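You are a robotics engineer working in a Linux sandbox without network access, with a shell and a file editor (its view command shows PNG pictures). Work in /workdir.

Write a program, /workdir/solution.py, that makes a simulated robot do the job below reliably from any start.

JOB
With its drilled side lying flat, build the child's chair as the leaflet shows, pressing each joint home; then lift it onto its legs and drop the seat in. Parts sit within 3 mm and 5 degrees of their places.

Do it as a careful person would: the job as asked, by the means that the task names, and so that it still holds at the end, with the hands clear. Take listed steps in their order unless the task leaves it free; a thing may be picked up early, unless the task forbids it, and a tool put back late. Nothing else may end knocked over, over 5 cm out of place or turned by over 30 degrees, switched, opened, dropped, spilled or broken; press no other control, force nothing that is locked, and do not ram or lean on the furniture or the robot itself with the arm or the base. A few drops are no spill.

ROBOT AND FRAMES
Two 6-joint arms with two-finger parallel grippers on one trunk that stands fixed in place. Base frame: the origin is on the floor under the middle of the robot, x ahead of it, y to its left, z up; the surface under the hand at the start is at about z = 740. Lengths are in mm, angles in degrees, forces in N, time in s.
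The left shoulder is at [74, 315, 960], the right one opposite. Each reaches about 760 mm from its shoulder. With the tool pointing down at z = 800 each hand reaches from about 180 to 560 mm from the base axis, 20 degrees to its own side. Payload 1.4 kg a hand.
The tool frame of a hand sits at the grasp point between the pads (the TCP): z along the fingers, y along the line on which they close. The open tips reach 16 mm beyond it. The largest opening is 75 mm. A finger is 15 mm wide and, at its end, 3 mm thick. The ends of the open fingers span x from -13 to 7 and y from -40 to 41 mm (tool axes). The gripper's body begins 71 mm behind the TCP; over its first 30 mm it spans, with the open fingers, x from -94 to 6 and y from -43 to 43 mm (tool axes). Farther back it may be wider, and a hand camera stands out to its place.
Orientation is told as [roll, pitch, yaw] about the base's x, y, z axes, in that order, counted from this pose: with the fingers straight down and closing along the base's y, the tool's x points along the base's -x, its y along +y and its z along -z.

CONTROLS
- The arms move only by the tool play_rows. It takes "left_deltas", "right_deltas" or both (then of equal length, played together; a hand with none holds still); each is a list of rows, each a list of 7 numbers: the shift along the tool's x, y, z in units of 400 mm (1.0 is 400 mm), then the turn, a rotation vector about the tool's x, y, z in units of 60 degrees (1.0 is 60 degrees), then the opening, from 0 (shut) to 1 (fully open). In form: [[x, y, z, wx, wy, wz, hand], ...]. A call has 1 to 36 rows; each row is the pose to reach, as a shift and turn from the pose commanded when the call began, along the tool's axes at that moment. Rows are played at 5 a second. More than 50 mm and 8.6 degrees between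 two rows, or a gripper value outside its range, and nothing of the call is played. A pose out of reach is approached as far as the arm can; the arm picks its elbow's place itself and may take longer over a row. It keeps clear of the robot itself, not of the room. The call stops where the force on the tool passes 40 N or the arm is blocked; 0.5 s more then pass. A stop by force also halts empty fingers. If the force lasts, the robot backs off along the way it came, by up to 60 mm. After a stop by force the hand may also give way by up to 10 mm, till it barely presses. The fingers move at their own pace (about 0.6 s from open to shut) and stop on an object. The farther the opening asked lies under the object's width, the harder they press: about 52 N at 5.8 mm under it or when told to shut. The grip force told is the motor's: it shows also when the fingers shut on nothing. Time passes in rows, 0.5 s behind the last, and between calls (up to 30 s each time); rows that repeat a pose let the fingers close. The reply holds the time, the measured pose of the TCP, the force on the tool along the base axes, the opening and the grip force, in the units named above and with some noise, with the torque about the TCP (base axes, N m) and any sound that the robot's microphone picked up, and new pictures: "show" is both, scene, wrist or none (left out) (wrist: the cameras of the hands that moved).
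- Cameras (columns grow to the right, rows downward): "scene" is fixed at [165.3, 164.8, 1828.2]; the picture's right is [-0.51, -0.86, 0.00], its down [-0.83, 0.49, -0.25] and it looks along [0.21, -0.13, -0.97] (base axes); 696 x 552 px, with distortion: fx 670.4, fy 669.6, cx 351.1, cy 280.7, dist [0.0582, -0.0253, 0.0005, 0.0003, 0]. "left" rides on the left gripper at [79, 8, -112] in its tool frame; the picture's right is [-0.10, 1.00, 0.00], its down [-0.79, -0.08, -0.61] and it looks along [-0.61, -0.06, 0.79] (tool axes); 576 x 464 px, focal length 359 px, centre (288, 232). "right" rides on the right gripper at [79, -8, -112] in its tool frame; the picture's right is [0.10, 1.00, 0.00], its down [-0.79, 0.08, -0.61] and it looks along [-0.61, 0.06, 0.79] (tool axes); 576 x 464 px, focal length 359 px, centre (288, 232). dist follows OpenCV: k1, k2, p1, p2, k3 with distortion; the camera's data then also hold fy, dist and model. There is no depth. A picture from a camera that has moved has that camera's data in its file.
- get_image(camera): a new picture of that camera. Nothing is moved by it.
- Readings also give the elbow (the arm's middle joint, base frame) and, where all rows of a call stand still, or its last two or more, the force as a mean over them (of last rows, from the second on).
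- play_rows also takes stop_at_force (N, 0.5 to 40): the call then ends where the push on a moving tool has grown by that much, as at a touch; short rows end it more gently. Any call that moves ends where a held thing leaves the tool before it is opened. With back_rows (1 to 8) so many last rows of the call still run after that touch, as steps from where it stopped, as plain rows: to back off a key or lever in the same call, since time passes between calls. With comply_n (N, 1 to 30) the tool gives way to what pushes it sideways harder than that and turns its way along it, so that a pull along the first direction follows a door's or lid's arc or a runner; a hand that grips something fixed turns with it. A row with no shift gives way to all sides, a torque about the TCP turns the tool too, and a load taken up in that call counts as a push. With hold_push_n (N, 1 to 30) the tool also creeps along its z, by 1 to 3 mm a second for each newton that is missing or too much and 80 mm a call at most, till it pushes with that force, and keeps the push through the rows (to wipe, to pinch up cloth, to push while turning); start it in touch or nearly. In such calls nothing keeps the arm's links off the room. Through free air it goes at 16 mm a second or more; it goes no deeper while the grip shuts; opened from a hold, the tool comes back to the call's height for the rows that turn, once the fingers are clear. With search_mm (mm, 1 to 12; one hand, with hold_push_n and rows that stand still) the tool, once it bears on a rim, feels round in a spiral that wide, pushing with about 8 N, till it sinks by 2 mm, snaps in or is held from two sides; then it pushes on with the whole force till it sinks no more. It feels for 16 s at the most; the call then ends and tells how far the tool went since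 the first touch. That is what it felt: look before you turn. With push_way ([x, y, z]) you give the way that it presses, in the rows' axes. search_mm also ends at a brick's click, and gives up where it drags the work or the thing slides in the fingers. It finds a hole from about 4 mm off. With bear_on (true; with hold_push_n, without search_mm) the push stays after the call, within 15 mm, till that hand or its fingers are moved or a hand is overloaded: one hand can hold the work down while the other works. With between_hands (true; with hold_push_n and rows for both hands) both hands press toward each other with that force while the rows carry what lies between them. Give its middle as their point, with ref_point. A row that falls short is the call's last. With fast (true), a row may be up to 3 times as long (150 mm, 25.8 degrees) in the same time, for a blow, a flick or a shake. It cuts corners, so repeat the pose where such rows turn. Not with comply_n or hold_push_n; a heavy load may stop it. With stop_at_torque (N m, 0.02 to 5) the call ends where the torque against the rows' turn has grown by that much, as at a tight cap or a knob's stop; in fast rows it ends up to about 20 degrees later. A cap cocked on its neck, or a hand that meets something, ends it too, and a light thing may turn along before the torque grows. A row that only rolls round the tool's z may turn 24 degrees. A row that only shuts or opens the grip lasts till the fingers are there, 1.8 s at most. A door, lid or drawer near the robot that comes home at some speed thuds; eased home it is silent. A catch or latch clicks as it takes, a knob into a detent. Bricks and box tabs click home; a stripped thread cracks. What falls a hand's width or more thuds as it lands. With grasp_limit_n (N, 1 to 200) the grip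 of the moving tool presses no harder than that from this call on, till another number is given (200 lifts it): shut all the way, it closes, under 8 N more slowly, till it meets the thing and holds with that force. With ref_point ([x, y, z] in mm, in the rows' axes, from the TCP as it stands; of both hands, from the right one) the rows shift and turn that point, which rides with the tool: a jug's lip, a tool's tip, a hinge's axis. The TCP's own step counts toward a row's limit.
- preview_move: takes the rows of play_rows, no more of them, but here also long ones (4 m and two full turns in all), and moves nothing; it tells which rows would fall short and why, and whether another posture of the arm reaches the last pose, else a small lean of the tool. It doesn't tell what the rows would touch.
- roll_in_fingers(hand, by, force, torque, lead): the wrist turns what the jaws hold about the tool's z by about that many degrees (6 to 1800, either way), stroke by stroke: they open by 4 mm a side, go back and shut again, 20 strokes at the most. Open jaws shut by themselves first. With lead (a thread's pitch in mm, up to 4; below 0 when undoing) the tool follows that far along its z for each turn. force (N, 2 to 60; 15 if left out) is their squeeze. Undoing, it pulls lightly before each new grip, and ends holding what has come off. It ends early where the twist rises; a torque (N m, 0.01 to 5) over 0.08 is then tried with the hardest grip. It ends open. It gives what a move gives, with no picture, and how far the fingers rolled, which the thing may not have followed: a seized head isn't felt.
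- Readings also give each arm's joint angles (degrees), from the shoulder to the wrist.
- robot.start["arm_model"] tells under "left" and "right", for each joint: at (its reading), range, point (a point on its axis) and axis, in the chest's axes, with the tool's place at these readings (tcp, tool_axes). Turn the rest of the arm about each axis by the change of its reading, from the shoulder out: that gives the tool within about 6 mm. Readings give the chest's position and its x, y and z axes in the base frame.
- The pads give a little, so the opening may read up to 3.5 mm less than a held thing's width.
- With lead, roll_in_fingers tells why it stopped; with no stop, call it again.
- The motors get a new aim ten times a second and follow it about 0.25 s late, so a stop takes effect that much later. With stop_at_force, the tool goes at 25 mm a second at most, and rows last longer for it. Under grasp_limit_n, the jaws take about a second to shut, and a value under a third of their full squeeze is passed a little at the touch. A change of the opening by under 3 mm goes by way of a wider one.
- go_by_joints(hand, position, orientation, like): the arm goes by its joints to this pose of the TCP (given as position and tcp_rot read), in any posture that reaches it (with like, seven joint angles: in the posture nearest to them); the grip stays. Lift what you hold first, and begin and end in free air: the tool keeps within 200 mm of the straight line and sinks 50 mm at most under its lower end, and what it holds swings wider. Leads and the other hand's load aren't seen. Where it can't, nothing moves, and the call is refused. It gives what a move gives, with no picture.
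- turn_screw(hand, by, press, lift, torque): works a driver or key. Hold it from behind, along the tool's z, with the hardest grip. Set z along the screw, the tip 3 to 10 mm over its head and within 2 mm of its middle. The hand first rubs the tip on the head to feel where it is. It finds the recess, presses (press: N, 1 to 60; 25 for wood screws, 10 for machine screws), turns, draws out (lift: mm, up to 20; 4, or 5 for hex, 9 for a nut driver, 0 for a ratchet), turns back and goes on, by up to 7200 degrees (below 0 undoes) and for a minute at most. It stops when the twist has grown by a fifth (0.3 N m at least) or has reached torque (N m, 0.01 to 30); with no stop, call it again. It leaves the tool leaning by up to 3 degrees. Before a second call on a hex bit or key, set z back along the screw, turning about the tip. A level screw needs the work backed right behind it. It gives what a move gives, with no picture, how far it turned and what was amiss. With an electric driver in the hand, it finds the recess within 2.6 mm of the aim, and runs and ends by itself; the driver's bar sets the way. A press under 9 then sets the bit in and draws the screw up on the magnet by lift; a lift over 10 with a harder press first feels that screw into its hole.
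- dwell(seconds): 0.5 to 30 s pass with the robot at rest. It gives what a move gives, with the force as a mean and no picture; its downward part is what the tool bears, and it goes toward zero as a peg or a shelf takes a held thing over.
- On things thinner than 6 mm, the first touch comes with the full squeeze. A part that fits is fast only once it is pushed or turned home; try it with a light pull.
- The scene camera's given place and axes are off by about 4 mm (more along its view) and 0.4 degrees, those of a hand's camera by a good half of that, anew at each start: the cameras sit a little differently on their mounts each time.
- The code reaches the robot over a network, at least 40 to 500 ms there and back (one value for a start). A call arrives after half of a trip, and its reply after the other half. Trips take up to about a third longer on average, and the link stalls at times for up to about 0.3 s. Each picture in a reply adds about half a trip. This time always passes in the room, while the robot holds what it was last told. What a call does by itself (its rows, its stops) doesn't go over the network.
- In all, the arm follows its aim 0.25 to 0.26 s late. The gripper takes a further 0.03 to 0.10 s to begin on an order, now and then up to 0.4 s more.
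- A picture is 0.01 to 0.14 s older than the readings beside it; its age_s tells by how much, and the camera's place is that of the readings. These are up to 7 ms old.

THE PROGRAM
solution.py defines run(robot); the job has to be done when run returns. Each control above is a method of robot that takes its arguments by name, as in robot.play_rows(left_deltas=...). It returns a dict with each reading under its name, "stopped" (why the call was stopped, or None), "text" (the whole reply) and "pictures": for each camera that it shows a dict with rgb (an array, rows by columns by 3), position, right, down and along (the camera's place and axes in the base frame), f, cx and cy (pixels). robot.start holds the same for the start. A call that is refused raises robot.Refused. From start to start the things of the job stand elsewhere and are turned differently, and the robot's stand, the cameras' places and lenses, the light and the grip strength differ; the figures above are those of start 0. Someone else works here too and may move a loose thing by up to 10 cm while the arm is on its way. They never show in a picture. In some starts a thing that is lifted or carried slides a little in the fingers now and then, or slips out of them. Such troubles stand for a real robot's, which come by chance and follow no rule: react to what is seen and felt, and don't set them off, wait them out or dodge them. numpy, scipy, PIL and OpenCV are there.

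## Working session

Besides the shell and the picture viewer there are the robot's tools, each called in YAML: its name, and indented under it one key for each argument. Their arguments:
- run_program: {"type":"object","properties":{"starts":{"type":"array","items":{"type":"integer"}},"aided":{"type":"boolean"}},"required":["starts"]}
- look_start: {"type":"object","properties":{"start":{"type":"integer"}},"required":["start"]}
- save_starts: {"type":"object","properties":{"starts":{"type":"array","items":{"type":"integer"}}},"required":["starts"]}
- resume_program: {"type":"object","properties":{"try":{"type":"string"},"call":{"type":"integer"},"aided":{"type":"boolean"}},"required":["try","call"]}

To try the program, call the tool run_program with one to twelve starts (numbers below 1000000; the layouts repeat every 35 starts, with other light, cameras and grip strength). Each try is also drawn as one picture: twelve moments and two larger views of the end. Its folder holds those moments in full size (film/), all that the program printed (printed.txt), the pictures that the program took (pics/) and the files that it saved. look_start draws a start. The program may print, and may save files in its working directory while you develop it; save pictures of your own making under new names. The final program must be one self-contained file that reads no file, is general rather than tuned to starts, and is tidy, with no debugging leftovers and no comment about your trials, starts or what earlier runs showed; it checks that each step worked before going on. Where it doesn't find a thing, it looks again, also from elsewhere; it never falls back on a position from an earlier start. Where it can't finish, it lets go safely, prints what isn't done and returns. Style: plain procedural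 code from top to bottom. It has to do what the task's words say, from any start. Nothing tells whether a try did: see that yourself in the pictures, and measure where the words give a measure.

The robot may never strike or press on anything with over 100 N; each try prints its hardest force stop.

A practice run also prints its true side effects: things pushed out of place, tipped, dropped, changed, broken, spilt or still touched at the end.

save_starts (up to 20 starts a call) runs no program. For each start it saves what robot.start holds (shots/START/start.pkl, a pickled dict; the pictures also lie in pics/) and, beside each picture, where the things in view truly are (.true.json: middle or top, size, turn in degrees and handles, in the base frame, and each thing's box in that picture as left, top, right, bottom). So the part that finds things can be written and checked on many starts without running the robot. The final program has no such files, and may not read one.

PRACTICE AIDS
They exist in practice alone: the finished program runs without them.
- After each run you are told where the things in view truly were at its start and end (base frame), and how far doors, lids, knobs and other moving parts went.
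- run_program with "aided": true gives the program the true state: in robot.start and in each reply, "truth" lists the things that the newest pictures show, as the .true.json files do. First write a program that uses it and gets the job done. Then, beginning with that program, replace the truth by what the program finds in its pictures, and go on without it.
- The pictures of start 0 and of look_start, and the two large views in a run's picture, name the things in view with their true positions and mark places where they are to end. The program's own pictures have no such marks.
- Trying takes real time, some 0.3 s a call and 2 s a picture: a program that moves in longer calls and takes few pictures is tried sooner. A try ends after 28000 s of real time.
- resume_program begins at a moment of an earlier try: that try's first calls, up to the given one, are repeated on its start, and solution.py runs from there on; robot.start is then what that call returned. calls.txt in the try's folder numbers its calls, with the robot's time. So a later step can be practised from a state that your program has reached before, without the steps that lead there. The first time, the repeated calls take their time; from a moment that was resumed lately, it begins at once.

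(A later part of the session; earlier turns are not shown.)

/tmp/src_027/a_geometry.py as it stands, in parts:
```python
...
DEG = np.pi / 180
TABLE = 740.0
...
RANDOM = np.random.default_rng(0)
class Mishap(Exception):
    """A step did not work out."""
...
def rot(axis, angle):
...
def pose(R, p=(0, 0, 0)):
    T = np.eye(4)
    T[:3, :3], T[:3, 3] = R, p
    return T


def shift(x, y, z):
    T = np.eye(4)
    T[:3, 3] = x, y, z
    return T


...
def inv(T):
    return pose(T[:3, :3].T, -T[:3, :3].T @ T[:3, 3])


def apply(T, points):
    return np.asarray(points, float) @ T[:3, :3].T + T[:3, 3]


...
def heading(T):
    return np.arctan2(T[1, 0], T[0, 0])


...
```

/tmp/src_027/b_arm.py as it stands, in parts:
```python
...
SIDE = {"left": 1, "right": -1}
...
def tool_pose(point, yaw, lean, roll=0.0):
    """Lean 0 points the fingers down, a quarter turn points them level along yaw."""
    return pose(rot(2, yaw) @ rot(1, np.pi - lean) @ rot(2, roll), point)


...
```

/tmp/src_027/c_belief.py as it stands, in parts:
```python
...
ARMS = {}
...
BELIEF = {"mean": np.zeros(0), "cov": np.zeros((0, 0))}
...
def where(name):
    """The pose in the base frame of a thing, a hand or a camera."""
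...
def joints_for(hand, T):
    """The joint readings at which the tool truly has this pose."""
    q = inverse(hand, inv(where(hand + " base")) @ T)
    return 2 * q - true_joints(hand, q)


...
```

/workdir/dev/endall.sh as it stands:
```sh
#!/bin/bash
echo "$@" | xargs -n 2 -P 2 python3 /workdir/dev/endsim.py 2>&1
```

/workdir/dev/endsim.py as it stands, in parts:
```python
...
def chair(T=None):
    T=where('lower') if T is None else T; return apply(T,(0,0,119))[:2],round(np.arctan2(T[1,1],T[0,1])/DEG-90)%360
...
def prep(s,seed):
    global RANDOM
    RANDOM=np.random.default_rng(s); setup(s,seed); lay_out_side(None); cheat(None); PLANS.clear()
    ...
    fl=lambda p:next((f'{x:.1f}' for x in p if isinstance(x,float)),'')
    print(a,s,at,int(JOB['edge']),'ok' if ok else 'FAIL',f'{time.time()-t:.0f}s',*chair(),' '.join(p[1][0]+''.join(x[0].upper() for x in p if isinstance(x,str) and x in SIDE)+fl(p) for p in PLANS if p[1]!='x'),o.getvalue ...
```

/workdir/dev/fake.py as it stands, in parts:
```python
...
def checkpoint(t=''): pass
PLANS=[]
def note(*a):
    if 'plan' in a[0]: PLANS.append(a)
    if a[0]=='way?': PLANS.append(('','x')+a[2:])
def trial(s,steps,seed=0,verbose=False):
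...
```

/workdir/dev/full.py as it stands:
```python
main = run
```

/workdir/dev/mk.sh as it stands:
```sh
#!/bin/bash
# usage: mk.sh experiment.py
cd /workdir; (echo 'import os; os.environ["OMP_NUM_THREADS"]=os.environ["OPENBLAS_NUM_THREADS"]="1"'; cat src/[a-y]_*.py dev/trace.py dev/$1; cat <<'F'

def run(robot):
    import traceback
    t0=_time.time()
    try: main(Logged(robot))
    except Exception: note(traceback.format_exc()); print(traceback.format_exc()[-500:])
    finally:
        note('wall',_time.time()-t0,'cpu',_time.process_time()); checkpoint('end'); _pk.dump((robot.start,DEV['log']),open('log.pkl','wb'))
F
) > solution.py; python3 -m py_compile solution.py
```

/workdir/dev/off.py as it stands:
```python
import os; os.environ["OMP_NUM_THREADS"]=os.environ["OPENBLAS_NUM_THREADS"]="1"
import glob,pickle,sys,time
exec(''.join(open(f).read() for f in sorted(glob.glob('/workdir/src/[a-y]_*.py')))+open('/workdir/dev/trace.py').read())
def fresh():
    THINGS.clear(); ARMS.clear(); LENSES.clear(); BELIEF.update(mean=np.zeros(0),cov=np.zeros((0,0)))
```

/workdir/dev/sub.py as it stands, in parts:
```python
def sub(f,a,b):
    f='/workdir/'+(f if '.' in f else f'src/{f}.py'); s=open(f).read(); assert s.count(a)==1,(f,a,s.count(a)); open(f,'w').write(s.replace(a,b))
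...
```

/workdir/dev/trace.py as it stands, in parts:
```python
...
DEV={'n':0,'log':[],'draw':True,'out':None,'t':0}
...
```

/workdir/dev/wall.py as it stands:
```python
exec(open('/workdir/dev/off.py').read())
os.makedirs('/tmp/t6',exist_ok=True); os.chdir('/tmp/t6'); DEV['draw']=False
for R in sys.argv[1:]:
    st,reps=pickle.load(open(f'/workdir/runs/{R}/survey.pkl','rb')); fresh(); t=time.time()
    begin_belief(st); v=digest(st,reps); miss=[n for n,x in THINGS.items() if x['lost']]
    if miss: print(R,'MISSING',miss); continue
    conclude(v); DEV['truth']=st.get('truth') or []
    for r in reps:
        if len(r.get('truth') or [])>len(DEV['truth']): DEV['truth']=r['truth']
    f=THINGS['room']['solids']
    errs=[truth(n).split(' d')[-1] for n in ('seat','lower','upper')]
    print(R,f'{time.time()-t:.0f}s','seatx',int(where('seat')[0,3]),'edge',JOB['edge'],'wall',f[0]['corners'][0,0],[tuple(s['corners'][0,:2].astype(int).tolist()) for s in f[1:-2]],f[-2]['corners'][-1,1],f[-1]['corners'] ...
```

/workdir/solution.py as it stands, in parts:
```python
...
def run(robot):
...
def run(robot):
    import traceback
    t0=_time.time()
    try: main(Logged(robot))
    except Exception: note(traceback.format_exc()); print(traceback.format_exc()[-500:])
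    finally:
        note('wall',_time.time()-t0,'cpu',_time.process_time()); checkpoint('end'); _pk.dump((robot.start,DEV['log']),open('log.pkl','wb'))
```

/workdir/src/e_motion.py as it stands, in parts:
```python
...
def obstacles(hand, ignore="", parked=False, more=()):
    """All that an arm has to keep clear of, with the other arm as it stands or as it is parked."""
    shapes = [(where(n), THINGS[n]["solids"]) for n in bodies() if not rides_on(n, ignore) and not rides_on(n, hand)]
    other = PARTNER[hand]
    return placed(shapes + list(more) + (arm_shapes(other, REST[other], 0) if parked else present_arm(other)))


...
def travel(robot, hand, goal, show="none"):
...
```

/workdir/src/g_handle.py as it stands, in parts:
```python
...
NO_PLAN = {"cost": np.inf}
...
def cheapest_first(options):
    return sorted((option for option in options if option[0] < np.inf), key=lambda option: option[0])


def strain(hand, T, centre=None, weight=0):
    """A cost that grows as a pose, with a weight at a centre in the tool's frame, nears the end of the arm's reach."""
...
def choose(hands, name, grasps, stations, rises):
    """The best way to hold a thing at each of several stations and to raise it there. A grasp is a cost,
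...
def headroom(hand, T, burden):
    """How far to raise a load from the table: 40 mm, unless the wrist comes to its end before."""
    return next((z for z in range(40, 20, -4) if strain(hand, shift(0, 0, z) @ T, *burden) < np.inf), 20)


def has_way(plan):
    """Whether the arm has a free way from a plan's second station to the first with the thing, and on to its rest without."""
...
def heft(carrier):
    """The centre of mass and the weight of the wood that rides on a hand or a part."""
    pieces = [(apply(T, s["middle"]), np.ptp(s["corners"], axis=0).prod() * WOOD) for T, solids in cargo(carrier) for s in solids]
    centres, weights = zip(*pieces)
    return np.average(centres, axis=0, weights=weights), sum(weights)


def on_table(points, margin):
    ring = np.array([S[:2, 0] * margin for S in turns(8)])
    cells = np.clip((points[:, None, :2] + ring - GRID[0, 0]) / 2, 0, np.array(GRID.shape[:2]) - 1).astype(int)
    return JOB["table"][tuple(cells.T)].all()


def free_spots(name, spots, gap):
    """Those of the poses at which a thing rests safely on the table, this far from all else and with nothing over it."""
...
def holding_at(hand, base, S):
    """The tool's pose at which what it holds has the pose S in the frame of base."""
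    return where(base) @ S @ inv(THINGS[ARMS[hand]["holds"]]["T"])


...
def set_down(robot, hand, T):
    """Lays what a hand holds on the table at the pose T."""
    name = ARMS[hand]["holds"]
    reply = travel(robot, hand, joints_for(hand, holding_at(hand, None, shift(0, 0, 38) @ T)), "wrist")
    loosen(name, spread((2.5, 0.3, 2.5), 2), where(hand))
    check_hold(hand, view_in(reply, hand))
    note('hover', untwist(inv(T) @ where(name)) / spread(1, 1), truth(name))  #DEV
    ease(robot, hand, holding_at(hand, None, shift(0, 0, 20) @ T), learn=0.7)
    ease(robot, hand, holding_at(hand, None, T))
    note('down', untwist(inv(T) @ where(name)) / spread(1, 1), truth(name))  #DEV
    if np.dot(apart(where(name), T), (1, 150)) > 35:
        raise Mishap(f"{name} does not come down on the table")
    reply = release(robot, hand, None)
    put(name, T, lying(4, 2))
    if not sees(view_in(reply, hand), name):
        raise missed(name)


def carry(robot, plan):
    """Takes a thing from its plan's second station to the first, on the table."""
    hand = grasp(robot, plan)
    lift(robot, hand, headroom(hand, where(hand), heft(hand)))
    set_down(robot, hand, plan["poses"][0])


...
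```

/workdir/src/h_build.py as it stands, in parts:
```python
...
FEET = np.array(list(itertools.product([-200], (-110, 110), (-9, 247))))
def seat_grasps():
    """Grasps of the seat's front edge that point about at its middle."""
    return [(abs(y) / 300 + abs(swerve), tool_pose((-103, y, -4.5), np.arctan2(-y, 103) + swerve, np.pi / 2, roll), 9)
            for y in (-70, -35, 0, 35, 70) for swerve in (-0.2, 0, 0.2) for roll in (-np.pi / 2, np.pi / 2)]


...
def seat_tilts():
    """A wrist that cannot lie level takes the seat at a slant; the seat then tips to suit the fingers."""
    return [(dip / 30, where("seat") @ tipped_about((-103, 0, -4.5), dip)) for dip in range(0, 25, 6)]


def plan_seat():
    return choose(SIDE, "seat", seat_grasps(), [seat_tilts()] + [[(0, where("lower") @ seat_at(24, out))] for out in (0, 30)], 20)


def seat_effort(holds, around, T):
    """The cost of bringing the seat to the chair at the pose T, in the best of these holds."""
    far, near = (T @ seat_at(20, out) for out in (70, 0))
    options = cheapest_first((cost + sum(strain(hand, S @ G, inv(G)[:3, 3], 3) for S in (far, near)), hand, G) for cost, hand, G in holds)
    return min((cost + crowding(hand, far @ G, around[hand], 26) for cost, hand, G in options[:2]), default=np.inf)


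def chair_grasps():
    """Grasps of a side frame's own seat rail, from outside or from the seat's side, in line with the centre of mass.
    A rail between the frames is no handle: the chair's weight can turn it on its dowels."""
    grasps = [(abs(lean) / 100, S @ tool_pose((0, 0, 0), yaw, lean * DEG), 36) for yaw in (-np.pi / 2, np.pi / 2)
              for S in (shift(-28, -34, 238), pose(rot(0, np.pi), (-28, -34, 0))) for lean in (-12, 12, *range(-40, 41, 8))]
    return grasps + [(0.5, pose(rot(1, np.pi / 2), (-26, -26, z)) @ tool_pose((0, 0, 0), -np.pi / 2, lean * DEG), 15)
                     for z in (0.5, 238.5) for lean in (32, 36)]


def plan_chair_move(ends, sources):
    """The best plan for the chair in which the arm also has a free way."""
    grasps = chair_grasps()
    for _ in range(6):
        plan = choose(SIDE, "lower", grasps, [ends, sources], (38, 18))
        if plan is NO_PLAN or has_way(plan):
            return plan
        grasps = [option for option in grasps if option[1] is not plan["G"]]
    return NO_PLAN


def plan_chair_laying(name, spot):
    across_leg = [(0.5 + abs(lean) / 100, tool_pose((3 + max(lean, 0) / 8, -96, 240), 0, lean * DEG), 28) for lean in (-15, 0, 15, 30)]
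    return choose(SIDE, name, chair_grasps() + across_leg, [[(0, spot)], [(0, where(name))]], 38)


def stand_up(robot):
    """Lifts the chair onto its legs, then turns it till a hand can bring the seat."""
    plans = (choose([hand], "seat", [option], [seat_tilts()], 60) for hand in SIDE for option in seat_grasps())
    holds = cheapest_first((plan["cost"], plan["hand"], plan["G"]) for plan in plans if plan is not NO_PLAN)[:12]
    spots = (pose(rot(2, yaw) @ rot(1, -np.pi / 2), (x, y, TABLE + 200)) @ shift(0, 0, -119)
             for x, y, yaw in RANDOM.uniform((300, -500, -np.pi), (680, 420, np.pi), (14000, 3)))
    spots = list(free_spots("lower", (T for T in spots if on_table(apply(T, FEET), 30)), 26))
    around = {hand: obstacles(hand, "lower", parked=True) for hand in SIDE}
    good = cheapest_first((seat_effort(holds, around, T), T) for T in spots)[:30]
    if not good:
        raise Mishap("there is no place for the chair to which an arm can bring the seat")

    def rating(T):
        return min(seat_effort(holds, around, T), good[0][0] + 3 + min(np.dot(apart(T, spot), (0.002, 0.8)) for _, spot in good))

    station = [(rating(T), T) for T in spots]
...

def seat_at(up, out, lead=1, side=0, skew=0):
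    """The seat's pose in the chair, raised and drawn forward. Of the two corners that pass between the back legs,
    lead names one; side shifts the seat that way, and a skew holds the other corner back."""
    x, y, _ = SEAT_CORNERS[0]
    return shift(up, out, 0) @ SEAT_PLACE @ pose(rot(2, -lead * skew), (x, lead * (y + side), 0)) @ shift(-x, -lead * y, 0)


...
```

```bash
cd /workdir && cat > /tmp/d5.py <<'E'
__name__='x'
exec(open('/workdir/dev/endsim.py').read())
np.set_printoptions(precision=1)
for a in map(int,sys.argv[1:]):
    seed,s=divmod(a,35)
    prep(s,seed); print(a,where('seat')[:3,3],where('lower')[:3,3],heading(where('lower'))/DEG, [BELIEF['mean'][ARMS[h]['at']][:6]/DEG for h in SIDE])
    t0=time.time()
    plans = (choose([hand], "seat", [option], [seat_tilts()], 60) for hand in SIDE for option in seat_grasps())
    holds = cheapest_first((plan["cost"], plan["hand"], plan["G"]) for plan in plans if plan is not NO_PLAN)[:12]
    spots = (pose(rot(2, yaw) @ rot(1, -np.pi / 2), (x, y, TABLE + 200)) @ shift(0, 0, -119)
             for x, y, yaw in RANDOM.uniform((300, -500, -np.pi), (680, 420, np.pi), (14000, 3)))
    spots = list(free_spots("lower", (T for T in spots if on_table(apply(T, FEET), 30)), 26))
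    around = {hand: obstacles(hand, "lower", parked=True) for hand in SIDE}
    good = cheapest_first((seat_effort(holds, around, T), T) for T in spots)
    print(len(spots),len(good),[round(float(c),1) for c,_ in good[::10]],time.time()-t0)
    ly = (pose(rot(2, yaw), (x, y, TABLE + 9)) for x, y, yaw in RANDOM.uniform((250, -400, -np.pi), (600, 400, np.pi), (20000, 3)))
    ly=list(free_spots("lower", ly, 20)); print(len(ly),time.time()-t0)
    can={}
    for hand in SIDE:
        for g in chair_grasps():
            p=choose([hand],'lower',[g],[good],38)
            if p['cost']<4:
                src=[(i,choose([hand],'lower',[g],[[(0,S)]],18)['cost']) for i,S in enumerate(ly) if strain(hand,S@g[1])<np.inf]
                src=[(i,c) for i,c in src if c<np.inf]
                for i,c in src:
                    if i not in can: can[i]=plan_chair_laying('lower',ly[i])['cost']
                ok=[(i,c) for i,c in src if can[i]<np.inf]
                print(hand,g[1][:3,3],g[1][:3,2],round(p['cost'],1),chair(p['poses'][0]),(joints_for(hand,p['poses'][0]@g[1])/DEG).round(),len(src),len(ok),[(int(ly[i][0,3]),int(ly[i][1,3]),int(heading(ly[i])/DEG),round(float(c),1)) for i,c in sorted(ok or src,key=lambda x:x[1])[:3]],flush=True)
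    print(time.time()-t0)
E
(timeout 500 python3 /tmp/d5.py 5 > /tmp/o1.txt 2>&1 & timeout 500 python3 /tmp/d5.py 13 > /tmp/o2.txt 2>&1; wait); cut -c1-260 /tmp/o1.txt; echo; cut -c1-260 /tmp/o2.txt
```

```text
5 [ 575. -380.  809.] [383. -93. 749.] 6.0 [array([ 0.5, -0.6, -0.2,  1.3,  3.9, -2.8]), array([-0.8,  0.3, -0.9, -2.5,  1.7,  0.3])]
732 70 [0.7, 1.1, 1.5, 1.6, 1.8, 2.0, 2.2] 12.625303268432617
680 29.788020372390747
left [-28. -34.   0.] [-0.  -0.2  1. ] 2.4 (array([467.8, -20.3]), 81) [ -7.  49. 117. -77.  77.  93.] 0 0 []
left [-28. -34.   0.] [-0.  -0.3  1. ] 2.7 (array([460.5, -26.6]), 79) [ -8.  48. 120. -79.  73.  93.] 0 0 []
left [-28. -34.   0.] [-0.  -0.1  1. ] 2.9 (array([446.6, -45.5]), 79) [-10.  49. 117. -77.  80.  93.] 0 0 []
left [-28. -34.   0.] [ 0.  -0.2  1. ] 2.3 (array([458.6, -21.2]), 88) [ -5.  54. 105. -70.  72. -87.] 0 0 []
left [-28. -34.   0.] [0. 0. 1.] 3.0 (array([441.9, -33. ]), 92) [ -6.  54. 105. -69.  79. -87.] 0 0 []
left [-28. -34.   0.] [ 0.  -0.1  1. ] 2.5 (array([458.6, -21.2]), 88) [ -5.  56. 101. -67.  76. -87.] 0 0 []
left [-28. -34.   0.] [ 0.  -0.3  1. ] 2.2 (array([458.6, -21.2]), 88) [ -5.  52. 109. -72.  68. -87.] 0 0 []
left [-28. -34.   0.] [ 0.  -0.4  0.9] 1.9 (array([475.4, 220.6]), 104) [ 29.  49. 119. -78.  78. -87.] 0 0 []
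left [-28. -34.   0.] [ 0.  -0.5  0.8] 2.1 (array([475.4, 220.6]), 104) [ 30.  46. 125. -82.  70. -87.] 0 0 []
left [-26.  -26.    0.5] [-0.8 -0.5 -0. ] 1.7 (array([463.1, 183.4]), 169) [ -23.   12.  108.   66.  -35. -100.] 0 0 []
left [-26.  -26.    0.5] [-0.8 -0.6 -0. ] 1.9 (array([463.1, 183.4]), 169) [ -25.   13.  108.   68.  -39. -103.] 0 0 []
left [-26.  -26.  238.5] [-0.8 -0.5 -0. ] 1.4 (array([475.4, 220.6]), 104) [-26.  39.  71.  44. -24. -32.] 32 0 [(412, -72, 54, 0.5), (400, -105, 49, 0.5), (401, -107, 46, 0.5)]
left [-26.  -26.  238.5] [-0.8 -0.6 -0. ] 1.4 (array([475.4, 220.6]), 104) [-27.  36.  77.  38. -26. -32.] 56 0 [(412, -72, 54, 0.5), (400, -105, 49, 0.5), (397, -61, 50, 0.5)]
right [-28. -34. 238.] [-0.   0.2 -1. ] 0.9 (array([481.8, 232.9]), 80) [ 28.  68.  72. -47. -67.  90.] 8 8 [(374, -167, -117, 1.1), (328, -58, -98, 1.3), (341, -85, -102, 1.3)]
right [-28. -34. 238.] [ 0.  -0.2 -1. ] 1.1 (array([445.7, 218. ]), 99) [ 27.  65.  78. -50. -62.  90.] 89 0 [(295, -239, 95, 0.3), (295, -264, 93, 0.3), (287, -236, 100, 0.3)]
right [-28. -34. 238.] [-0.   0.1 -1. ] 0.9 (array([476.3, 233. ]), 86) [ 27.  70.  67. -44. -69.  90.] 0 0 []
right [-28. -34. 238.] [ 0. -0. -1.] 0.8 (array([446.7, 229.7]), 90) [ 29.  64.  81. -52. -64.  90.] 0 0 []
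right [-28. -34. 238.] [ 0.  -0.1 -1. ] 1.1 (array([445.7, 218. ]), 99) [ 27.  67.  73. -48. -66.  90.] 20 0 [(287, -236, 100, 0.5), (295, -264, 93, 0.5), (295, -239, 95, 0.5)]
right [-28. -34. 238.] [ 0.  -0.3 -1. ] 1.4 (array([475.4, 220.6]), 104) [ 26.  74.  58. -39. -64.  90.] 155 0 [(323, -300, 88, 0.2), (329, -304, 90, 0.2), (295, -239, 95, 0.2)]
right [-28. -34. 238.] [ 0.  -0.4 -0.9] 2.1 (array([469.8, 213.5]), 111) [ 26.  75.  57. -39. -63.  90.] 248 0 [(304, -206, 94, 0.2), (303, -54, 143, 0.2), (291, -332, 91, 0.2)]
right [-28. -34. 238.] [ 0.  -0.5 -0.8] 3.0 (array([458.6, -21.2]), 88) [  0.  45. 128. -80. -58.  90.] 274 0 [(304, -206, 94, 0.3), (303, -54, 143, 0.3), (301, 11, 114, 0.3)]
right [-28. -34. 238.] [-0.  -0.2 -1. ] 3.4 (array([458.6, -21.2]), 88) [  2.  43. 135. -85. -76. -90.] 0 0 []
right [-28. -34. 238.] [-0.  -0.4 -0.9] 3.9 (array([493.9, -81.7]), 89) [ -5.  44. 132. -82. -72. -90.] 18 0 [(400, -105, 49, 0.5), (391, -63, 56, 0.6), (402, -68, 53, 0.6)]
right [-28. -34. 238.] [-0.  -0.3 -1. ] 3.9 (array([493.9, -81.7]), 89) [ -6.  45. 127. -79. -82. -90.] 3 0 [(385, -70, 59, 1.0), (375, -80, 62, 1.3), (375, -76, 64, 1.7)]
right [-28. -34. 238.] [-0.  -0.1 -1. ] 3.1 (array([458.6, -21.2]), 88) [  1.  43. 132. -83. -81. -90.] 0 0 []
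right [-26.  -26.    0.5] [-0.8 -0.5 -0. ] 3.3 (array([417.9, -59.6]), 82) [47. 51. 48. 64. 24. 49.] 0 0 []
right [-26.  -26.    0.5] [-0.8 -0.6 -0. ] 2.9 (array([417.9, -59.6]), 82) [48. 48. 55. 58. 27. 49.] 0 0 []
right [-26.  -26.  238.5] [-0.8 -0.5 -0. ] 2.7 (array([397.6,   6. ]), 157) [ 29.  47.  57.  54. -21. -34.] 109 0 [(388, 3, 151, 0.5), (357, 42, 152, 0.5), (381, 9, 149, 0.5)]
right [-26.  -26.  238.5] [-0.8 -0.6 -0. ] 2.1 (array([393.6,  58.8]), 156) [ 34.  49.  54.  48. -20. -28.] 123 0 [(373, -9, 142, 0.5), (357, 42, 152, 0.5), (326, 51, 151, 0.5)]
56.36045241355896

13 [ 575. -330.  809.] [420. -55. 749.] -4.0 [array([-0.3, -0.7,  0.1, -3. , -0.5, -3.1]), array([ 1.7, -0.4,  0.2,  4.2, -1.4, -3.6])]
760 61 [0.9, 1.4, 1.7, 1.9, 2.1, 2.4, 3.0] 12.352131605148315
659 29.337764978408813
left [-28. -34.   0.] [-0.  -0.4  0.9] 3.1 (array([480.2,  14.9]), 77) [ -3.  49. 118. -74.  76.  93.] 0 0 []
left [-28. -34.   0.] [ 0.  -0.4  0.9] 3.4 (array([480.2,  14.9]), 77) [ -0.  59.  92. -58.  79. -87.] 0 0 []
left [-28. -34.   0.] [ 0.  -0.5  0.8] 2.5 (array([475.8, 269. ]), 106) [ 37.  48. 120. -75.  79. -87.] 0 0 []
left [-26.  -26.    0.5] [-0.8 -0.5 -0. ] 1.6 (array([431.4, 137.4]), 146) [-24.   4. 117.  56. -31. -75.] 0 0 []
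left [-26.  -26.    0.5] [-0.8 -0.6 -0. ] 1.6 (array([431.4, 137.4]), 146) [-26.   4. 118.  56. -35. -77.] 0 0 []
left [-26.  -26.  238.5] [-0.8 -0.5 -0. ] 3.5 (array([415.6,  29.4]), 82) [-51.  48.  55.  56. -21. -35.] 68 0 [(489, 113, 84, 0.5), (370, -93, 64, 0.5), (393, -25, 64, 0.5)]
left [-26.  -26.  238.5] [-0.8 -0.6 -0. ] 1.9 (array([475.8, 269. ]), 106) [-20.  32.  83.  38. -20. -28.] 77 0 [(489, 113, 84, 0.5), (370, -93, 64, 0.5), (395, 10, 60, 0.5)]
right [-28. -34. 238.] [-0.   0.2 -1. ] 3.3 (array([471.3,   0.2]), 70) [ -1.  50. 113. -78. -80.  94.] 43 43 [(368, -91, -114, 0.4), (375, -100, -117, 0.4), (340, -43, -105, 0.4)]
right [-28. -34. 238.] [ 0.  -0.2 -1. ] 3.6 (array([480.2,  14.9]), 77) [  1.  48. 121. -82. -61.  94.] 94 3 [(312, -179, 86, 0.1), (294, -105, 91, 0.2), (298, -98, 89, 0.2)]
right [-28. -34. 238.] [-0.   0.1 -1. ] 2.8 (array([408.8, 269.2]), 102) [ 31.  84.  38. -36. -76.  94.] 26 26 [(368, -91, -114, 0.5), (375, -100, -117, 0.5), (340, -43, -105, 0.5)]
right [-28. -34. 238.] [ 0. -0. -1.] 2.2 (array([408.8, 269.2]), 102) [ 31.  75.  56. -46. -68.  94.] 1 0 [(274, -395, 120, 0.5)]
right [-28. -34. 238.] [ 0.  -0.1 -1. ] 3.3 (array([480.2,  14.9]), 77) [  1.  49. 117. -80. -65.  94.] 54 3 [(312, -179, 86, 0.2), (294, -105, 91, 0.3), (298, -98, 89, 0.3)]
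right [-28. -34. 238.] [ 0.  -0.3 -1. ] 3.9 (array([480.2,  14.9]), 77) [  2.  47. 124. -84. -56.  94.] 125 3 [(312, -179, 86, 0.2), (294, -105, 91, 0.2), (298, -98, 89, 0.2)]
right [-26.  -26.  238.5] [-0.8 -0.6 -0. ] 2.6 (array([442.5,  13.7]), 147) [ 24.  50.  53.  41. -17. -23.] 79 0 [(392, 45, 144, 0.5), (384, 60, 145, 0.5), (367, 53, 145, 0.5)]
51.383427143096924
```

```bash
cd /workdir && cp -r src /tmp/src_pre_prm && python3 - <<'E'
exec(open('/workdir/dev/sub.py').read())
s=open('/workdir/src/h_build.py').read()
a=s.index('def chair_grasps():'); b=s.index('def seat_at(')
new='''def chair_grasps():
    """Grasps of a side frame's own seat rail, from outside or from the seat's side, in line with the centre of mass,
    and of a back leg. A rail between the frames is no handle: the chair's weight can turn it on its dowels."""
    grasps = [(abs(lean) / 100, S @ tool_pose((0, 0, 0), yaw, lean * DEG), 36) for yaw in (-np.pi / 2, np.pi / 2)
              for S in (shift(-28, -34, 238), pose(rot(0, np.pi), (-28, -34, 0))) for lean in (-12, 12, *range(-40, 41, 8))]
    grasps += [(0.5, pose(rot(1, np.pi / 2), (-26, -26, z)) @ tool_pose((0, 0, 0), -np.pi / 2, lean * DEG), 15)
               for z in (0.5, 238.5) for lean in (32, 36)]
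    return grasps + [(0.5 + abs(lean) / 100, tool_pose((3 + max(lean, 0) / 8, -96, 240), 0, lean * DEG), 28) for lean in (-15, 0, 15, 30)]


def chair_spots():
    """Free poses for the chair, standing or lying, each with the cost of putting the seat in there."""
    def rated(spots):
        return [(seat_effort(holds, around, T), T) for T in free_spots("lower", (T for T in spots if on_table(apply(T, FEET), 30)), 26)]

    plans = (choose([hand], "seat", [option], [seat_tilts()], 60) for hand in SIDE for option in seat_grasps())
    holds = cheapest_first((plan["cost"], plan["hand"], plan["G"]) for plan in plans if plan is not NO_PLAN)[:12]
    around = {hand: obstacles(hand, "lower", parked=True) for hand in SIDE}
    spots = rated(pose(rot(2, yaw) @ rot(1, -np.pi / 2), (x, y, TABLE + 200)) @ shift(0, 0, -119)
                  for x, y, yaw in RANDOM.uniform((300, -500, -np.pi), (680, 420, np.pi), (10000, 3)))
    spots += rated(shift(x, y, 0) @ T @ pose(rot(0, yaw)) for _, T in cheapest_first(spots)[:50]
                   for x, y, yaw in RANDOM.normal(size=(12, 3)) * (30, 30, 0.12))
    flat = (pose(rot(2, yaw), (x, y, TABLE + 9)) for x, y, yaw in RANDOM.uniform((250, -400, -np.pi), (600, 400, np.pi), (16000, 3)))
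    return spots + [(np.inf, T) for T in itertools.islice(free_spots("lower", flat, 20), 500)]


def hops(costs, efforts):
    """The cheapest series of (hold, spot, next spot) from spot 0 on. Each hold has its costs at all spots,
    and an effort remains at the last spot."""
    left = efforts
    for _ in range(5):
        onward = (costs + left).min(1)
        left = np.minimum(efforts, (costs + onward[:, None]).min(0) + 1)
    series, spot = [], 0
    while left[spot] < efforts[spot]:
        hold = np.argmin(costs[:, spot] + onward)
        series.append((hold, spot, np.argmin(costs[hold] + left)))
        spot = series[-1][2]
    return series


def plan_chair_moves(options):
    """Plans that take the chair from the first of these rated spots to a good one. The costs are guessed from
    the arms' reach, and worked out in full only along the series that looks best."""
    def plan(hold, *places):
        return choose([holds[hold][0]], "lower", [holds[hold][1]], [[(0, spots[k])] for k in places], rises[list(places)])

    def guess(hand, G, T, rise):
        cost = strain(hand, T @ G)
        return cost if cost == np.inf else cost + strain(hand, shift(0, 0, rise) @ T @ G, apply(inv(G), centre), weight)

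    efforts, spots = map(np.array, zip(*options))
    holds, (centre, weight) = list(itertools.product(SIDE, chair_grasps())), heft("lower")
    rises = np.where(spots[:, 2, 0] > 0.9, 38, 20)
    costs = np.array([[cost / 2 + guess(hand, G, *place) for place in zip(spots, rises)] for hand, (cost, G, _) in holds])
    known, blocked = set(), 0
    while len(known) < 4000 and blocked < 8:
        series = hops(costs, efforts)
        unknown = {(hold, k) for hold, *places in series for k in places} - known
        for hold, k in unknown:
            costs[hold, k] = plan(hold, k)["cost"] - holds[hold][1][0] / 2
        known |= unknown
        if not unknown:
            stuck = next((hold for hold, here, there in series if not has_way(plan(hold, there, here))), None)
            note('hops', len(known), len(spots), [(round(float(costs[g, i]), 1), round(float(costs[g, j]), 1), round(float(efforts[j]), 1)) for g, i, j in series], stuck)  #DEV
            if stuck is None:
                return [plan(hold, there, here) for hold, here, there in series]
            costs[stuck], blocked = np.inf, blocked + 1
    return []


def seat_cost():
    return plan_seat()["cost"] if where("lower")[2, 0] > 0.9 else np.inf


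def stand_up(robot):
    """Lifts the chair onto its legs, in as many moves as it takes to get it to where a hand can bring the seat."""
    spots = chair_spots()
    for _ in range(6):
        plans = plan_chair_moves([(seat_cost(), where("lower"))] + spots)
        if plans:
            carry(robot, plans[0])
            note('chair', apply(where("lower"), (0, 0, 119)), np.arctan2(*where("lower")[1::-1, 1]) / DEG // 1); checkpoint('chair set down')  #DEV
        if len(plans) < 2 and seat_cost() < np.inf:
            return
        if not plans:
            break
    raise Mishap("the chair cannot be stood where an arm can bring the seat")


'''
open('/workdir/src/h_build.py','w').write(s[:a]+new+s[b:])
sub('g_handle','''    reply = travel(robot, hand, joints_for(hand, holding_at(hand, None, shift(0, 0, 38) @ T)), "wrist")
''','''    height = headroom(hand, holding_at(hand, None, T), ARMS[hand]["burden"])
    reply = travel(robot, hand, joints_for(hand, holding_at(hand, None, shift(0, 0, height) @ T)), "wrist")
''')
E
sed -i "s/    if a\[0\]=='way?'/    if a[0]=='hops' and os.environ.get('V'): sys.stderr.write(str(a)+'\\\\n')\n    if a[0]=='way?'/" dev/fake.py
V=1 timeout 570 dev/endall.sh 5 7 13 27
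```

```text
('hops', 22, 1347, [(0.4, 0.2, inf), (0.2, 0.2, 0.9)], None)
('hops', 85, 1270, [(0.2, 0.2, inf), (0.4, 0.6, 1.4)], np.int64(60))
('hops', 87, 1270, [(0.8, 0.2, inf), (0.2, 0.2, 1.4)], None)
('hops', 9, 1347, [(0.2, 0.2, 0.9)], None)
5 5 [383. -93.] 150 ok 78s [475. 221.] 104 lL0.5 lL0.5 sR1.0 
('hops', 28, 1270, [(0.2, 0.2, 1.4)], None)
13 13 [420. -55.] 150 ok 92s [476. 269.] 106 lL1.0 lL0.5 sR1.5 
('hops', 62, 1204, [(0.3, 0.2, inf), (0.7, 0.8, 0.8)], np.int64(60))
('hops', 115, 1204, [(0.3, 0.2, inf), (0.1, 0.2, inf), (0.3, 0.2, 1.0)], None)
('hops', 81, 1304, [(0.8, 0.2, inf), (0.2, 0.2, 1.3)], None)
('hops', 17, 1204, [(0.1, 0.2, inf), (0.3, 0.2, 1.0)], None)
('hops', 27, 1304, [(0.2, 0.2, 1.3)], None)
27 27 [420. -55.] 150 ok 87s [441. 252.] 103 lL0.9 lL0.5 sR1.5 
('hops', 8, 1204, [(0.3, 0.2, 1.0)], None)
7 7 [417. -89.] 150 ok 114s [456. 203.] 100 lR0.5 lL0.3 lL0.5 sR1.1 
```

```bash
cd /workdir && python3 - <<'E'
s=open('dev/endsim.py').read()
s=s.replace("for p in PLANS if p[1]!='x')","+(f'{p[6]}{(p[5]*10).round()}'.replace(' ','').replace('.',',') if p[1]=='lower' else '') for p in PLANS if p[1]!='x')")
s=s.replace("+fl(p) +(","+fl(p)+(")
open('dev/endsim.py','w').write(s)
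E
grep -h " plan lower" runs/02[3-7]_*/notes.txt | grep -v -E " 1[01]\.[0-9]*\] \[| [789]\.[0-9]* ?\] \[" | sed -E 's/.*plan lower //' | cut -c1-150; timeout 500 dev/endall.sh 0 3 4 30 25 26 28 31
```

```text
left 0.32 [ 0.   -0.53 -0.85] [-28. -34. 238.] [-43.  13.  91.  43.  -4.  -9.] [-47.  26.  72.  55.  22.  37.]
left 1.21 [-0.91 -0.   -0.41] [-30.  96. 119.] [ -1.  12. 106.  61. -25. -93.] [-14.  43. 113.  63.  59. -48.]
left 0.32 [ 0.   -0.53 -0.85] [-28. -34. 238.] [-41.  26.  73.  49.  -1.  -3.] [-42.  22.  78.  57.  23.  42.]
left 1.64 [-0.85  0.   -0.53] [-30.  96. 119.] [ -6.  15. 104.  65. -33. -98.] [-17.  48.  94.  71.  52. -53.]
right 0.45 [ 0.    0.64 -0.77] [-28. -34. 238.] [ 49.  -9. 116.  37.  20.  22.] [ 10.  12.  93.  61. -37. -71.]
right 1.94 [-0.91 -0.   -0.41] [-30.  96. 119.] [ 39.  28.  85.  47. -14. -37.] [ 15.  54.  85.  48. -66.  79.]
left 0.76 [ 0.   -0.53 -0.85] [-28. -34. 238.] [-44.  16.  88.  44.  -6. -11.] [-46.  41.  47.  67.  25.  44.]
left 1.29 [-0.96 -0.   -0.28] [-30.  96. 119.] [ -0.  12. 106.  56. -15. -74.] [-16.  48. 112.  62.  69. -43.]
right 0.44 [ 0.    0.64 -0.77] [-28. -34. 238.] [ 28.  -8. 116.  39.  22.  31.] [ 18.  13.  91.  61. -39. -65.]
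right 1.16 [-0.85  0.   -0.53] [-30.  96. 119.] [ 41.  34.  79.  37. -11. -15.] [ -9.  48.  91.  41. -59.  92.]
right 0.63 [ 0.    0.64 -0.77] [-28. -34. 238.] [ 51.  20.  83.  46. -29. -36.] [ 28.  -8. 116.  39.  21.  30.]
left 0.59 [ 0.    0.64 -0.77] [-28. -34. 238.] [-37.  34.  62.  65.  38.  57.] [-46.  35.  63.  42.   3.  -1.]
right 1.18 [ 0.   -0.53 -0.85] [-28. -34. 238.] [  1.  64.  81. -54. -57.  91.] [ 32.  20.  82.  56. -24. -40.]
left 1.5 [ 0.   -0.53 -0.85] [-28. -34. 238.] [-32.  66.  75. -48. -74.  86.] [-43.  38.  54.  66.  26.  41.]
left 0.41 17 [ 0.   -0.53 -0.85] [-28. -34. 238.] [-45.  25.  74.  46.  -6. -12.] [-51.  38.  53.  59.  20.  34.]
left 1.87 17 [-0.81 -0.59 -0.  ] [-26.  -26.  238.5] [-33.  25.  91.  34. -26. -43.] [-22.  34. 120. -67.  65. -92.]
left 0.33 17 [ 0.   -0.53 -0.85] [-28. -34. 238.] [-51.  32.  63.  56. -14. -26.] [-40.  22.  79.  58.  24.  44.]
right 1.82 17 [ 0.   -0.53 -0.85] [-28. -34. 238.] [ 13.  58.  95. -64. -60.  89.] [43. 19. 82. 63. 29. 59.]
left 0.37 17 [ 0.   -0.53 -0.85] [-28. -34. 238.] [-51.  23.  76.  61. -26. -53.] [-47.  28.  70.  58.  22.  38.]
right 1.17 17 [ 0.   -0.41 -0.91] [-28. -34. 238.] [  6.  66.  75. -56. -59.  92.] [49. 21. 76. 59. 17. 43.]
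right 2.24 17 [ 0.   -0.41 -0.91] [-28. -34. 238.] [  6.  66.  75. -56. -60.  92.] [48. 22. 76. 59. 17. 43.]
right 1.73 17 [ 0.   -0.41 -0.91] [-28. -34. 238.] [  6.  66.  75. -56. -60.  92.] [48. 22. 76. 59. 17. 43.]
right 1.47 17 [ 0.   -0.41 -0.91] [-28. -34. 238.] [  6.  66.  74. -56. -60.  92.] [48. 22. 76. 60. 17. 43.]
right 3.25 17 [ 0.   -0.28 -0.96] [-28. -34. 238.] [  5.  71.  63. -50. -68.  92.] [46. 29. 65. 69. 11. 42.]
right 1.97 17 [ 0.   -0.28 -0.96] [-28. -34. 238.] [  5.  72.  63. -50. -68.  92.] [45. 28. 65. 69. 11. 42.]
left 0.42 17 [ 0.   -0.53 -0.85] [-28. -34. 238.] [-46.  34.  60.  53.  -9. -19.] [-53.  38.  53.  61.  19.  30.]
left 1.71 17 [-0.81 -0.59 -0.  ] [-26.  -26.  238.5] [-36.  22.  96.  36. -27. -47.] [-25.  36. 116. -64.  56. -94.]
right 1.82 17 [-0.    0.14 -0.99] [-28. -34. 238.] [ 28.  76.  53. -42. -70.  94.] [ 19.   8.  96.  73.  -7. 108.]
left 1.36 17 [ 0.   -0.53 -0.85] [-28. -34. 238.] [-29.  63.  82. -54. -73.  86.] [-42.  31.  65.  62.  23.  40.]
left 2.03 17 [ 0.   -0.53 -0.85] [-28. -34. 238.] [-37.  58.  91. -56. -80.  88.] [-45.  38.  54.  65.  24.  41.]
left 0.43 17 [ 0.   -0.53 -0.85] [-28. -34. 238.] [-58.  29.  66.  63. -28. -56.] [-42.  15.  86.  52.  23.  42.]
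right 1.19 17 [ 0.   -0.53 -0.85] [-28. -34. 238.] [ 17.  59.  92. -58. -57.  93.] [43. 10. 95. 55. 20. 41.]
right 0.86 17 [ 0.    0.64 -0.77] [-28. -34. 238.] [ 17.  -1. 107.  70. -41. -81.] [ 19.  14.  90.  61. -39. -65.]
left 1.86 17 [ 0.   -0.53 -0.85] [-28. -34. 238.] [-63.  79.  46. -32. -75.  85.] [-59.  35.  60.  55.  13.  15.]
left 1.17 17 [ 0.   -0.53 -0.85] [-28. -34. 238.] [-48.  43.  46.  63. -11. -17.] [-43.  38.  54.  67.  22.  43.]
left 0.76 17 [ 0.   -0.53 -0.85] [-28. -34. 238.] [-47.  28.  71.  52.  -7.  -9.] [-42.  37.  55.  66.  23.  44.]
left 1.79 17 [-0.81 -0.59 -0.  ] [-26.  -26.  238.5] [-20.  26.  93.  30. -12. -14.] [-25.  35. 118. -62.  63. -89.]
right 0.86 17 [ 0.    0.64 -0.77] [-28. -34. 238.] [ 30.  12.  94.  52. -35. -48.] [ 11.  14.  90.  69. -41. -74.]
left 1.86 17 [ 0.   -0.53 -0.85] [-28. -34. 238.] [-44.  70.  67. -42. -81.  82.] [-44.  28.  69.  62.  22.  38.]
left 0.78 17 [ 0.   -0.53 -0.85] [-28. -34. 238.] [-47.  33.  62.  55. -14. -18.] [-50.  40.  50.  65.  18.  39.]
left 1.32 17 [-0.81 -0.59 -0.  ] [-26.  -26.  238.5] [-22.  43.  64.  44. -23. -29.] [-27.  33. 121. -64.  49. -88.]
left 0.76 17 [ 0.   -0.53 -0.85] [-28. -34. 238.] [-50.  30.  66.  49.  -6. -14.] [-50.  40.  51.  58.  20.  30.]
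left 1.45 17 [-0.85 -0.53 -0.  ] [-26.  -26.  238.5] [-27.  35.  76.  41. -17. -35.] [-28.  36. 116. -66.  66. -90.]
left 1.17 17 [ 0.   -0.53 -0.85] [-28. -34. 238.] [-23.  64.  79. -56. -70.  88.] [-39.  19.  82.  55.  27.  43.]
left 1.36 17 [ 0.   -0.53 -0.85] [-28. -34. 238.] [-58.  60.  88. -57. -70.  88.] [-39.  22.  79.  57.  26.  45.]
left 1.24 17 [ 0.   -0.53 -0.85] [-28. -34. 238.] [-29.  61.  87. -56. -72.  86.] [-44.  23.  77.  57.  23.  38.]
left 1.56 17 [ 0.   -0.53 -0.85] [-28. -34. 238.] [-27.  49. 115. -71. -73.  87.] [-37.  13.  90.  59.  26.  49.]
left 2.79 17 [ 0.   -0.53 -0.85] [-28. -34. 238.] [-41.  50. 113. -69. -79.  84.] [-41.  40.  51.  70.  25.  42.]
left 1.06 17 [ 0.   -0.53 -0.85] [-28. -34. 238.] [-37.  52. 106. -71. -71.  89.] [-46.  32.  63.  56.  22.  39.]
left 0.42 17 [ 0.   -0.53 -0.85] [-28. -34. 238.] [-55.  22.  77.  59. -24. -51.] [-42.  23.  76.  60.  27.  48.]
right 1.45 17 [ 0.   -0.53 -0.85] [-28. -34. 238.] [ 12.  54. 105. -67. -54.  92.] [48. 14. 89. 58. 23. 47.]
4 4 [ 428. -108.] 200 ok 61s [475. 247.] 87 lR0.7[-28,-34,238,][-0,2,-10,] sR0.9 
0 0 [392.  19.] 150 ok 107s [464. 306.] 110 lL0.3[-28,-34,238,][0,-5,-8,] lL0.5[-26,-26,238,][-8,-6,-0,] sR1.2 
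30 30 [ 416. -132.] 150 ok 90s [464. 200.] 83 lR0.6[-28,-34,238,][0,6,-8,] lR0.7[-28,-34,238,][-0,2,-10,] sR0.8 
3 3 [416. -58.] 250 ok 74s [543. -43.] 37 lL0.6[-28,-34,238,][0,-5,-8,] sR1.6 
25 25 [416. -60.] 200 ok 103s [524. 266.] 108 lL0.6[-28,-34,238,][0,-5,-8,] lL0.5[-26,-26,238,][-8,-6,-0,] sR1.0 
28 28 [404.  -6.] 250 ok 75s [574. 344.] 82 lL1.0[-28,-34,238,][0,-5,-8,] sR1.3 
31 31 [ 404. -127.] 250 ok 85s [448. 196.] 87 lR0.9[-28,-34,238,][-0,1,-10,] sR1.0 
26 26 [416. -32.] 200 ok 93s [552.  46.] 88 lL0.5[-28,-34,238,][0,-5,-8,] lR0.3[-28,-34,238,][0,-4,-9,] sR1.4 
```

```bash
cd /workdir && free -m && /usr/bin/time -v python3 dev/wall.py 027_start80 2>&1 | grep -E "Maximum res|wall " ; grep -h "wall" runs/027_*/notes.txt
```

```text
               total        used        free      shared  buff/cache   available
Mem:            3984         373        3456          13         409        3611
Swap:              0           0           0
[2092s c554] wall 3695.17 cpu 346.94
[1742s c526] wall 3238.4 cpu 308.67
[1990s c565] wall 3551.09 cpu 331.66
[1750s c482] wall 3375.63 cpu 302.59
[1914s c551] wall 3667.82 cpu 380.48
[1838s c508] wall 3183.84 cpu 286.46
[1820s c525] wall 3532.43 cpu 360.29
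[1634s c476] wall 3149.06 cpu 291.85
[1895s c506] wall 3611.62 cpu 369.3
[2211s c619] wall 4328.06 cpu 397.08
```

```bash
cd /workdir && python3 - <<'E'
import subprocess,resource
subprocess.run('python3 dev/wall.py 027_start80',shell=True)
print(resource.getrusage(resource.RUSAGE_CHILDREN).ru_maxrss/1024)
E
sed -i "s/note('wall',_time.time()-t0,'cpu',_time.process_time());/import resource; note('wall',_time.time()-t0,'cpu',_time.process_time(),'rss',resource.getrusage(resource.RUSAGE_SELF).ru_maxrss\/\/1024);/" dev/mk.sh; dev/mk.sh full.py; tail -4 solution.py
```

```text
027_start80 55s seatx 677 edge 242.0 wall 938.0 [(752, -260), (752, -140), (752, 0), (752, 140)] -760.0 370.0 [ 2.4 -3.3 12. ] [ 2.6 -2.5  0. ] |-
284.171875
    try: main(Logged(robot))
    except Exception: note(traceback.format_exc()); print(traceback.format_exc()[-500:])
    finally:
        import resource; note('wall',_time.time()-t0,'cpu',_time.process_time(),'rss',resource.getrusage(resource.RUSAGE_SELF).ru_maxrss//1024); checkpoint('end'); _pk.dump((robot.start,DEV['log']),open('log.pkl','wb'))
```

```bash
cd /workdir && rm -rf /tmp/bgsrc && (nohup sh -c 'sleep 900; nice -n 19 timeout 3600 python3 dev/endsim.py 36 37 41 43 44 45 46 47 49 50 51 52 53 54 55 56 57 58 59 64 67 68 69 40 42 48 62 65 75 77 83 97 100' > /tmp/bg1.txt 2>&1 &)
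```

```text
(no output)
```

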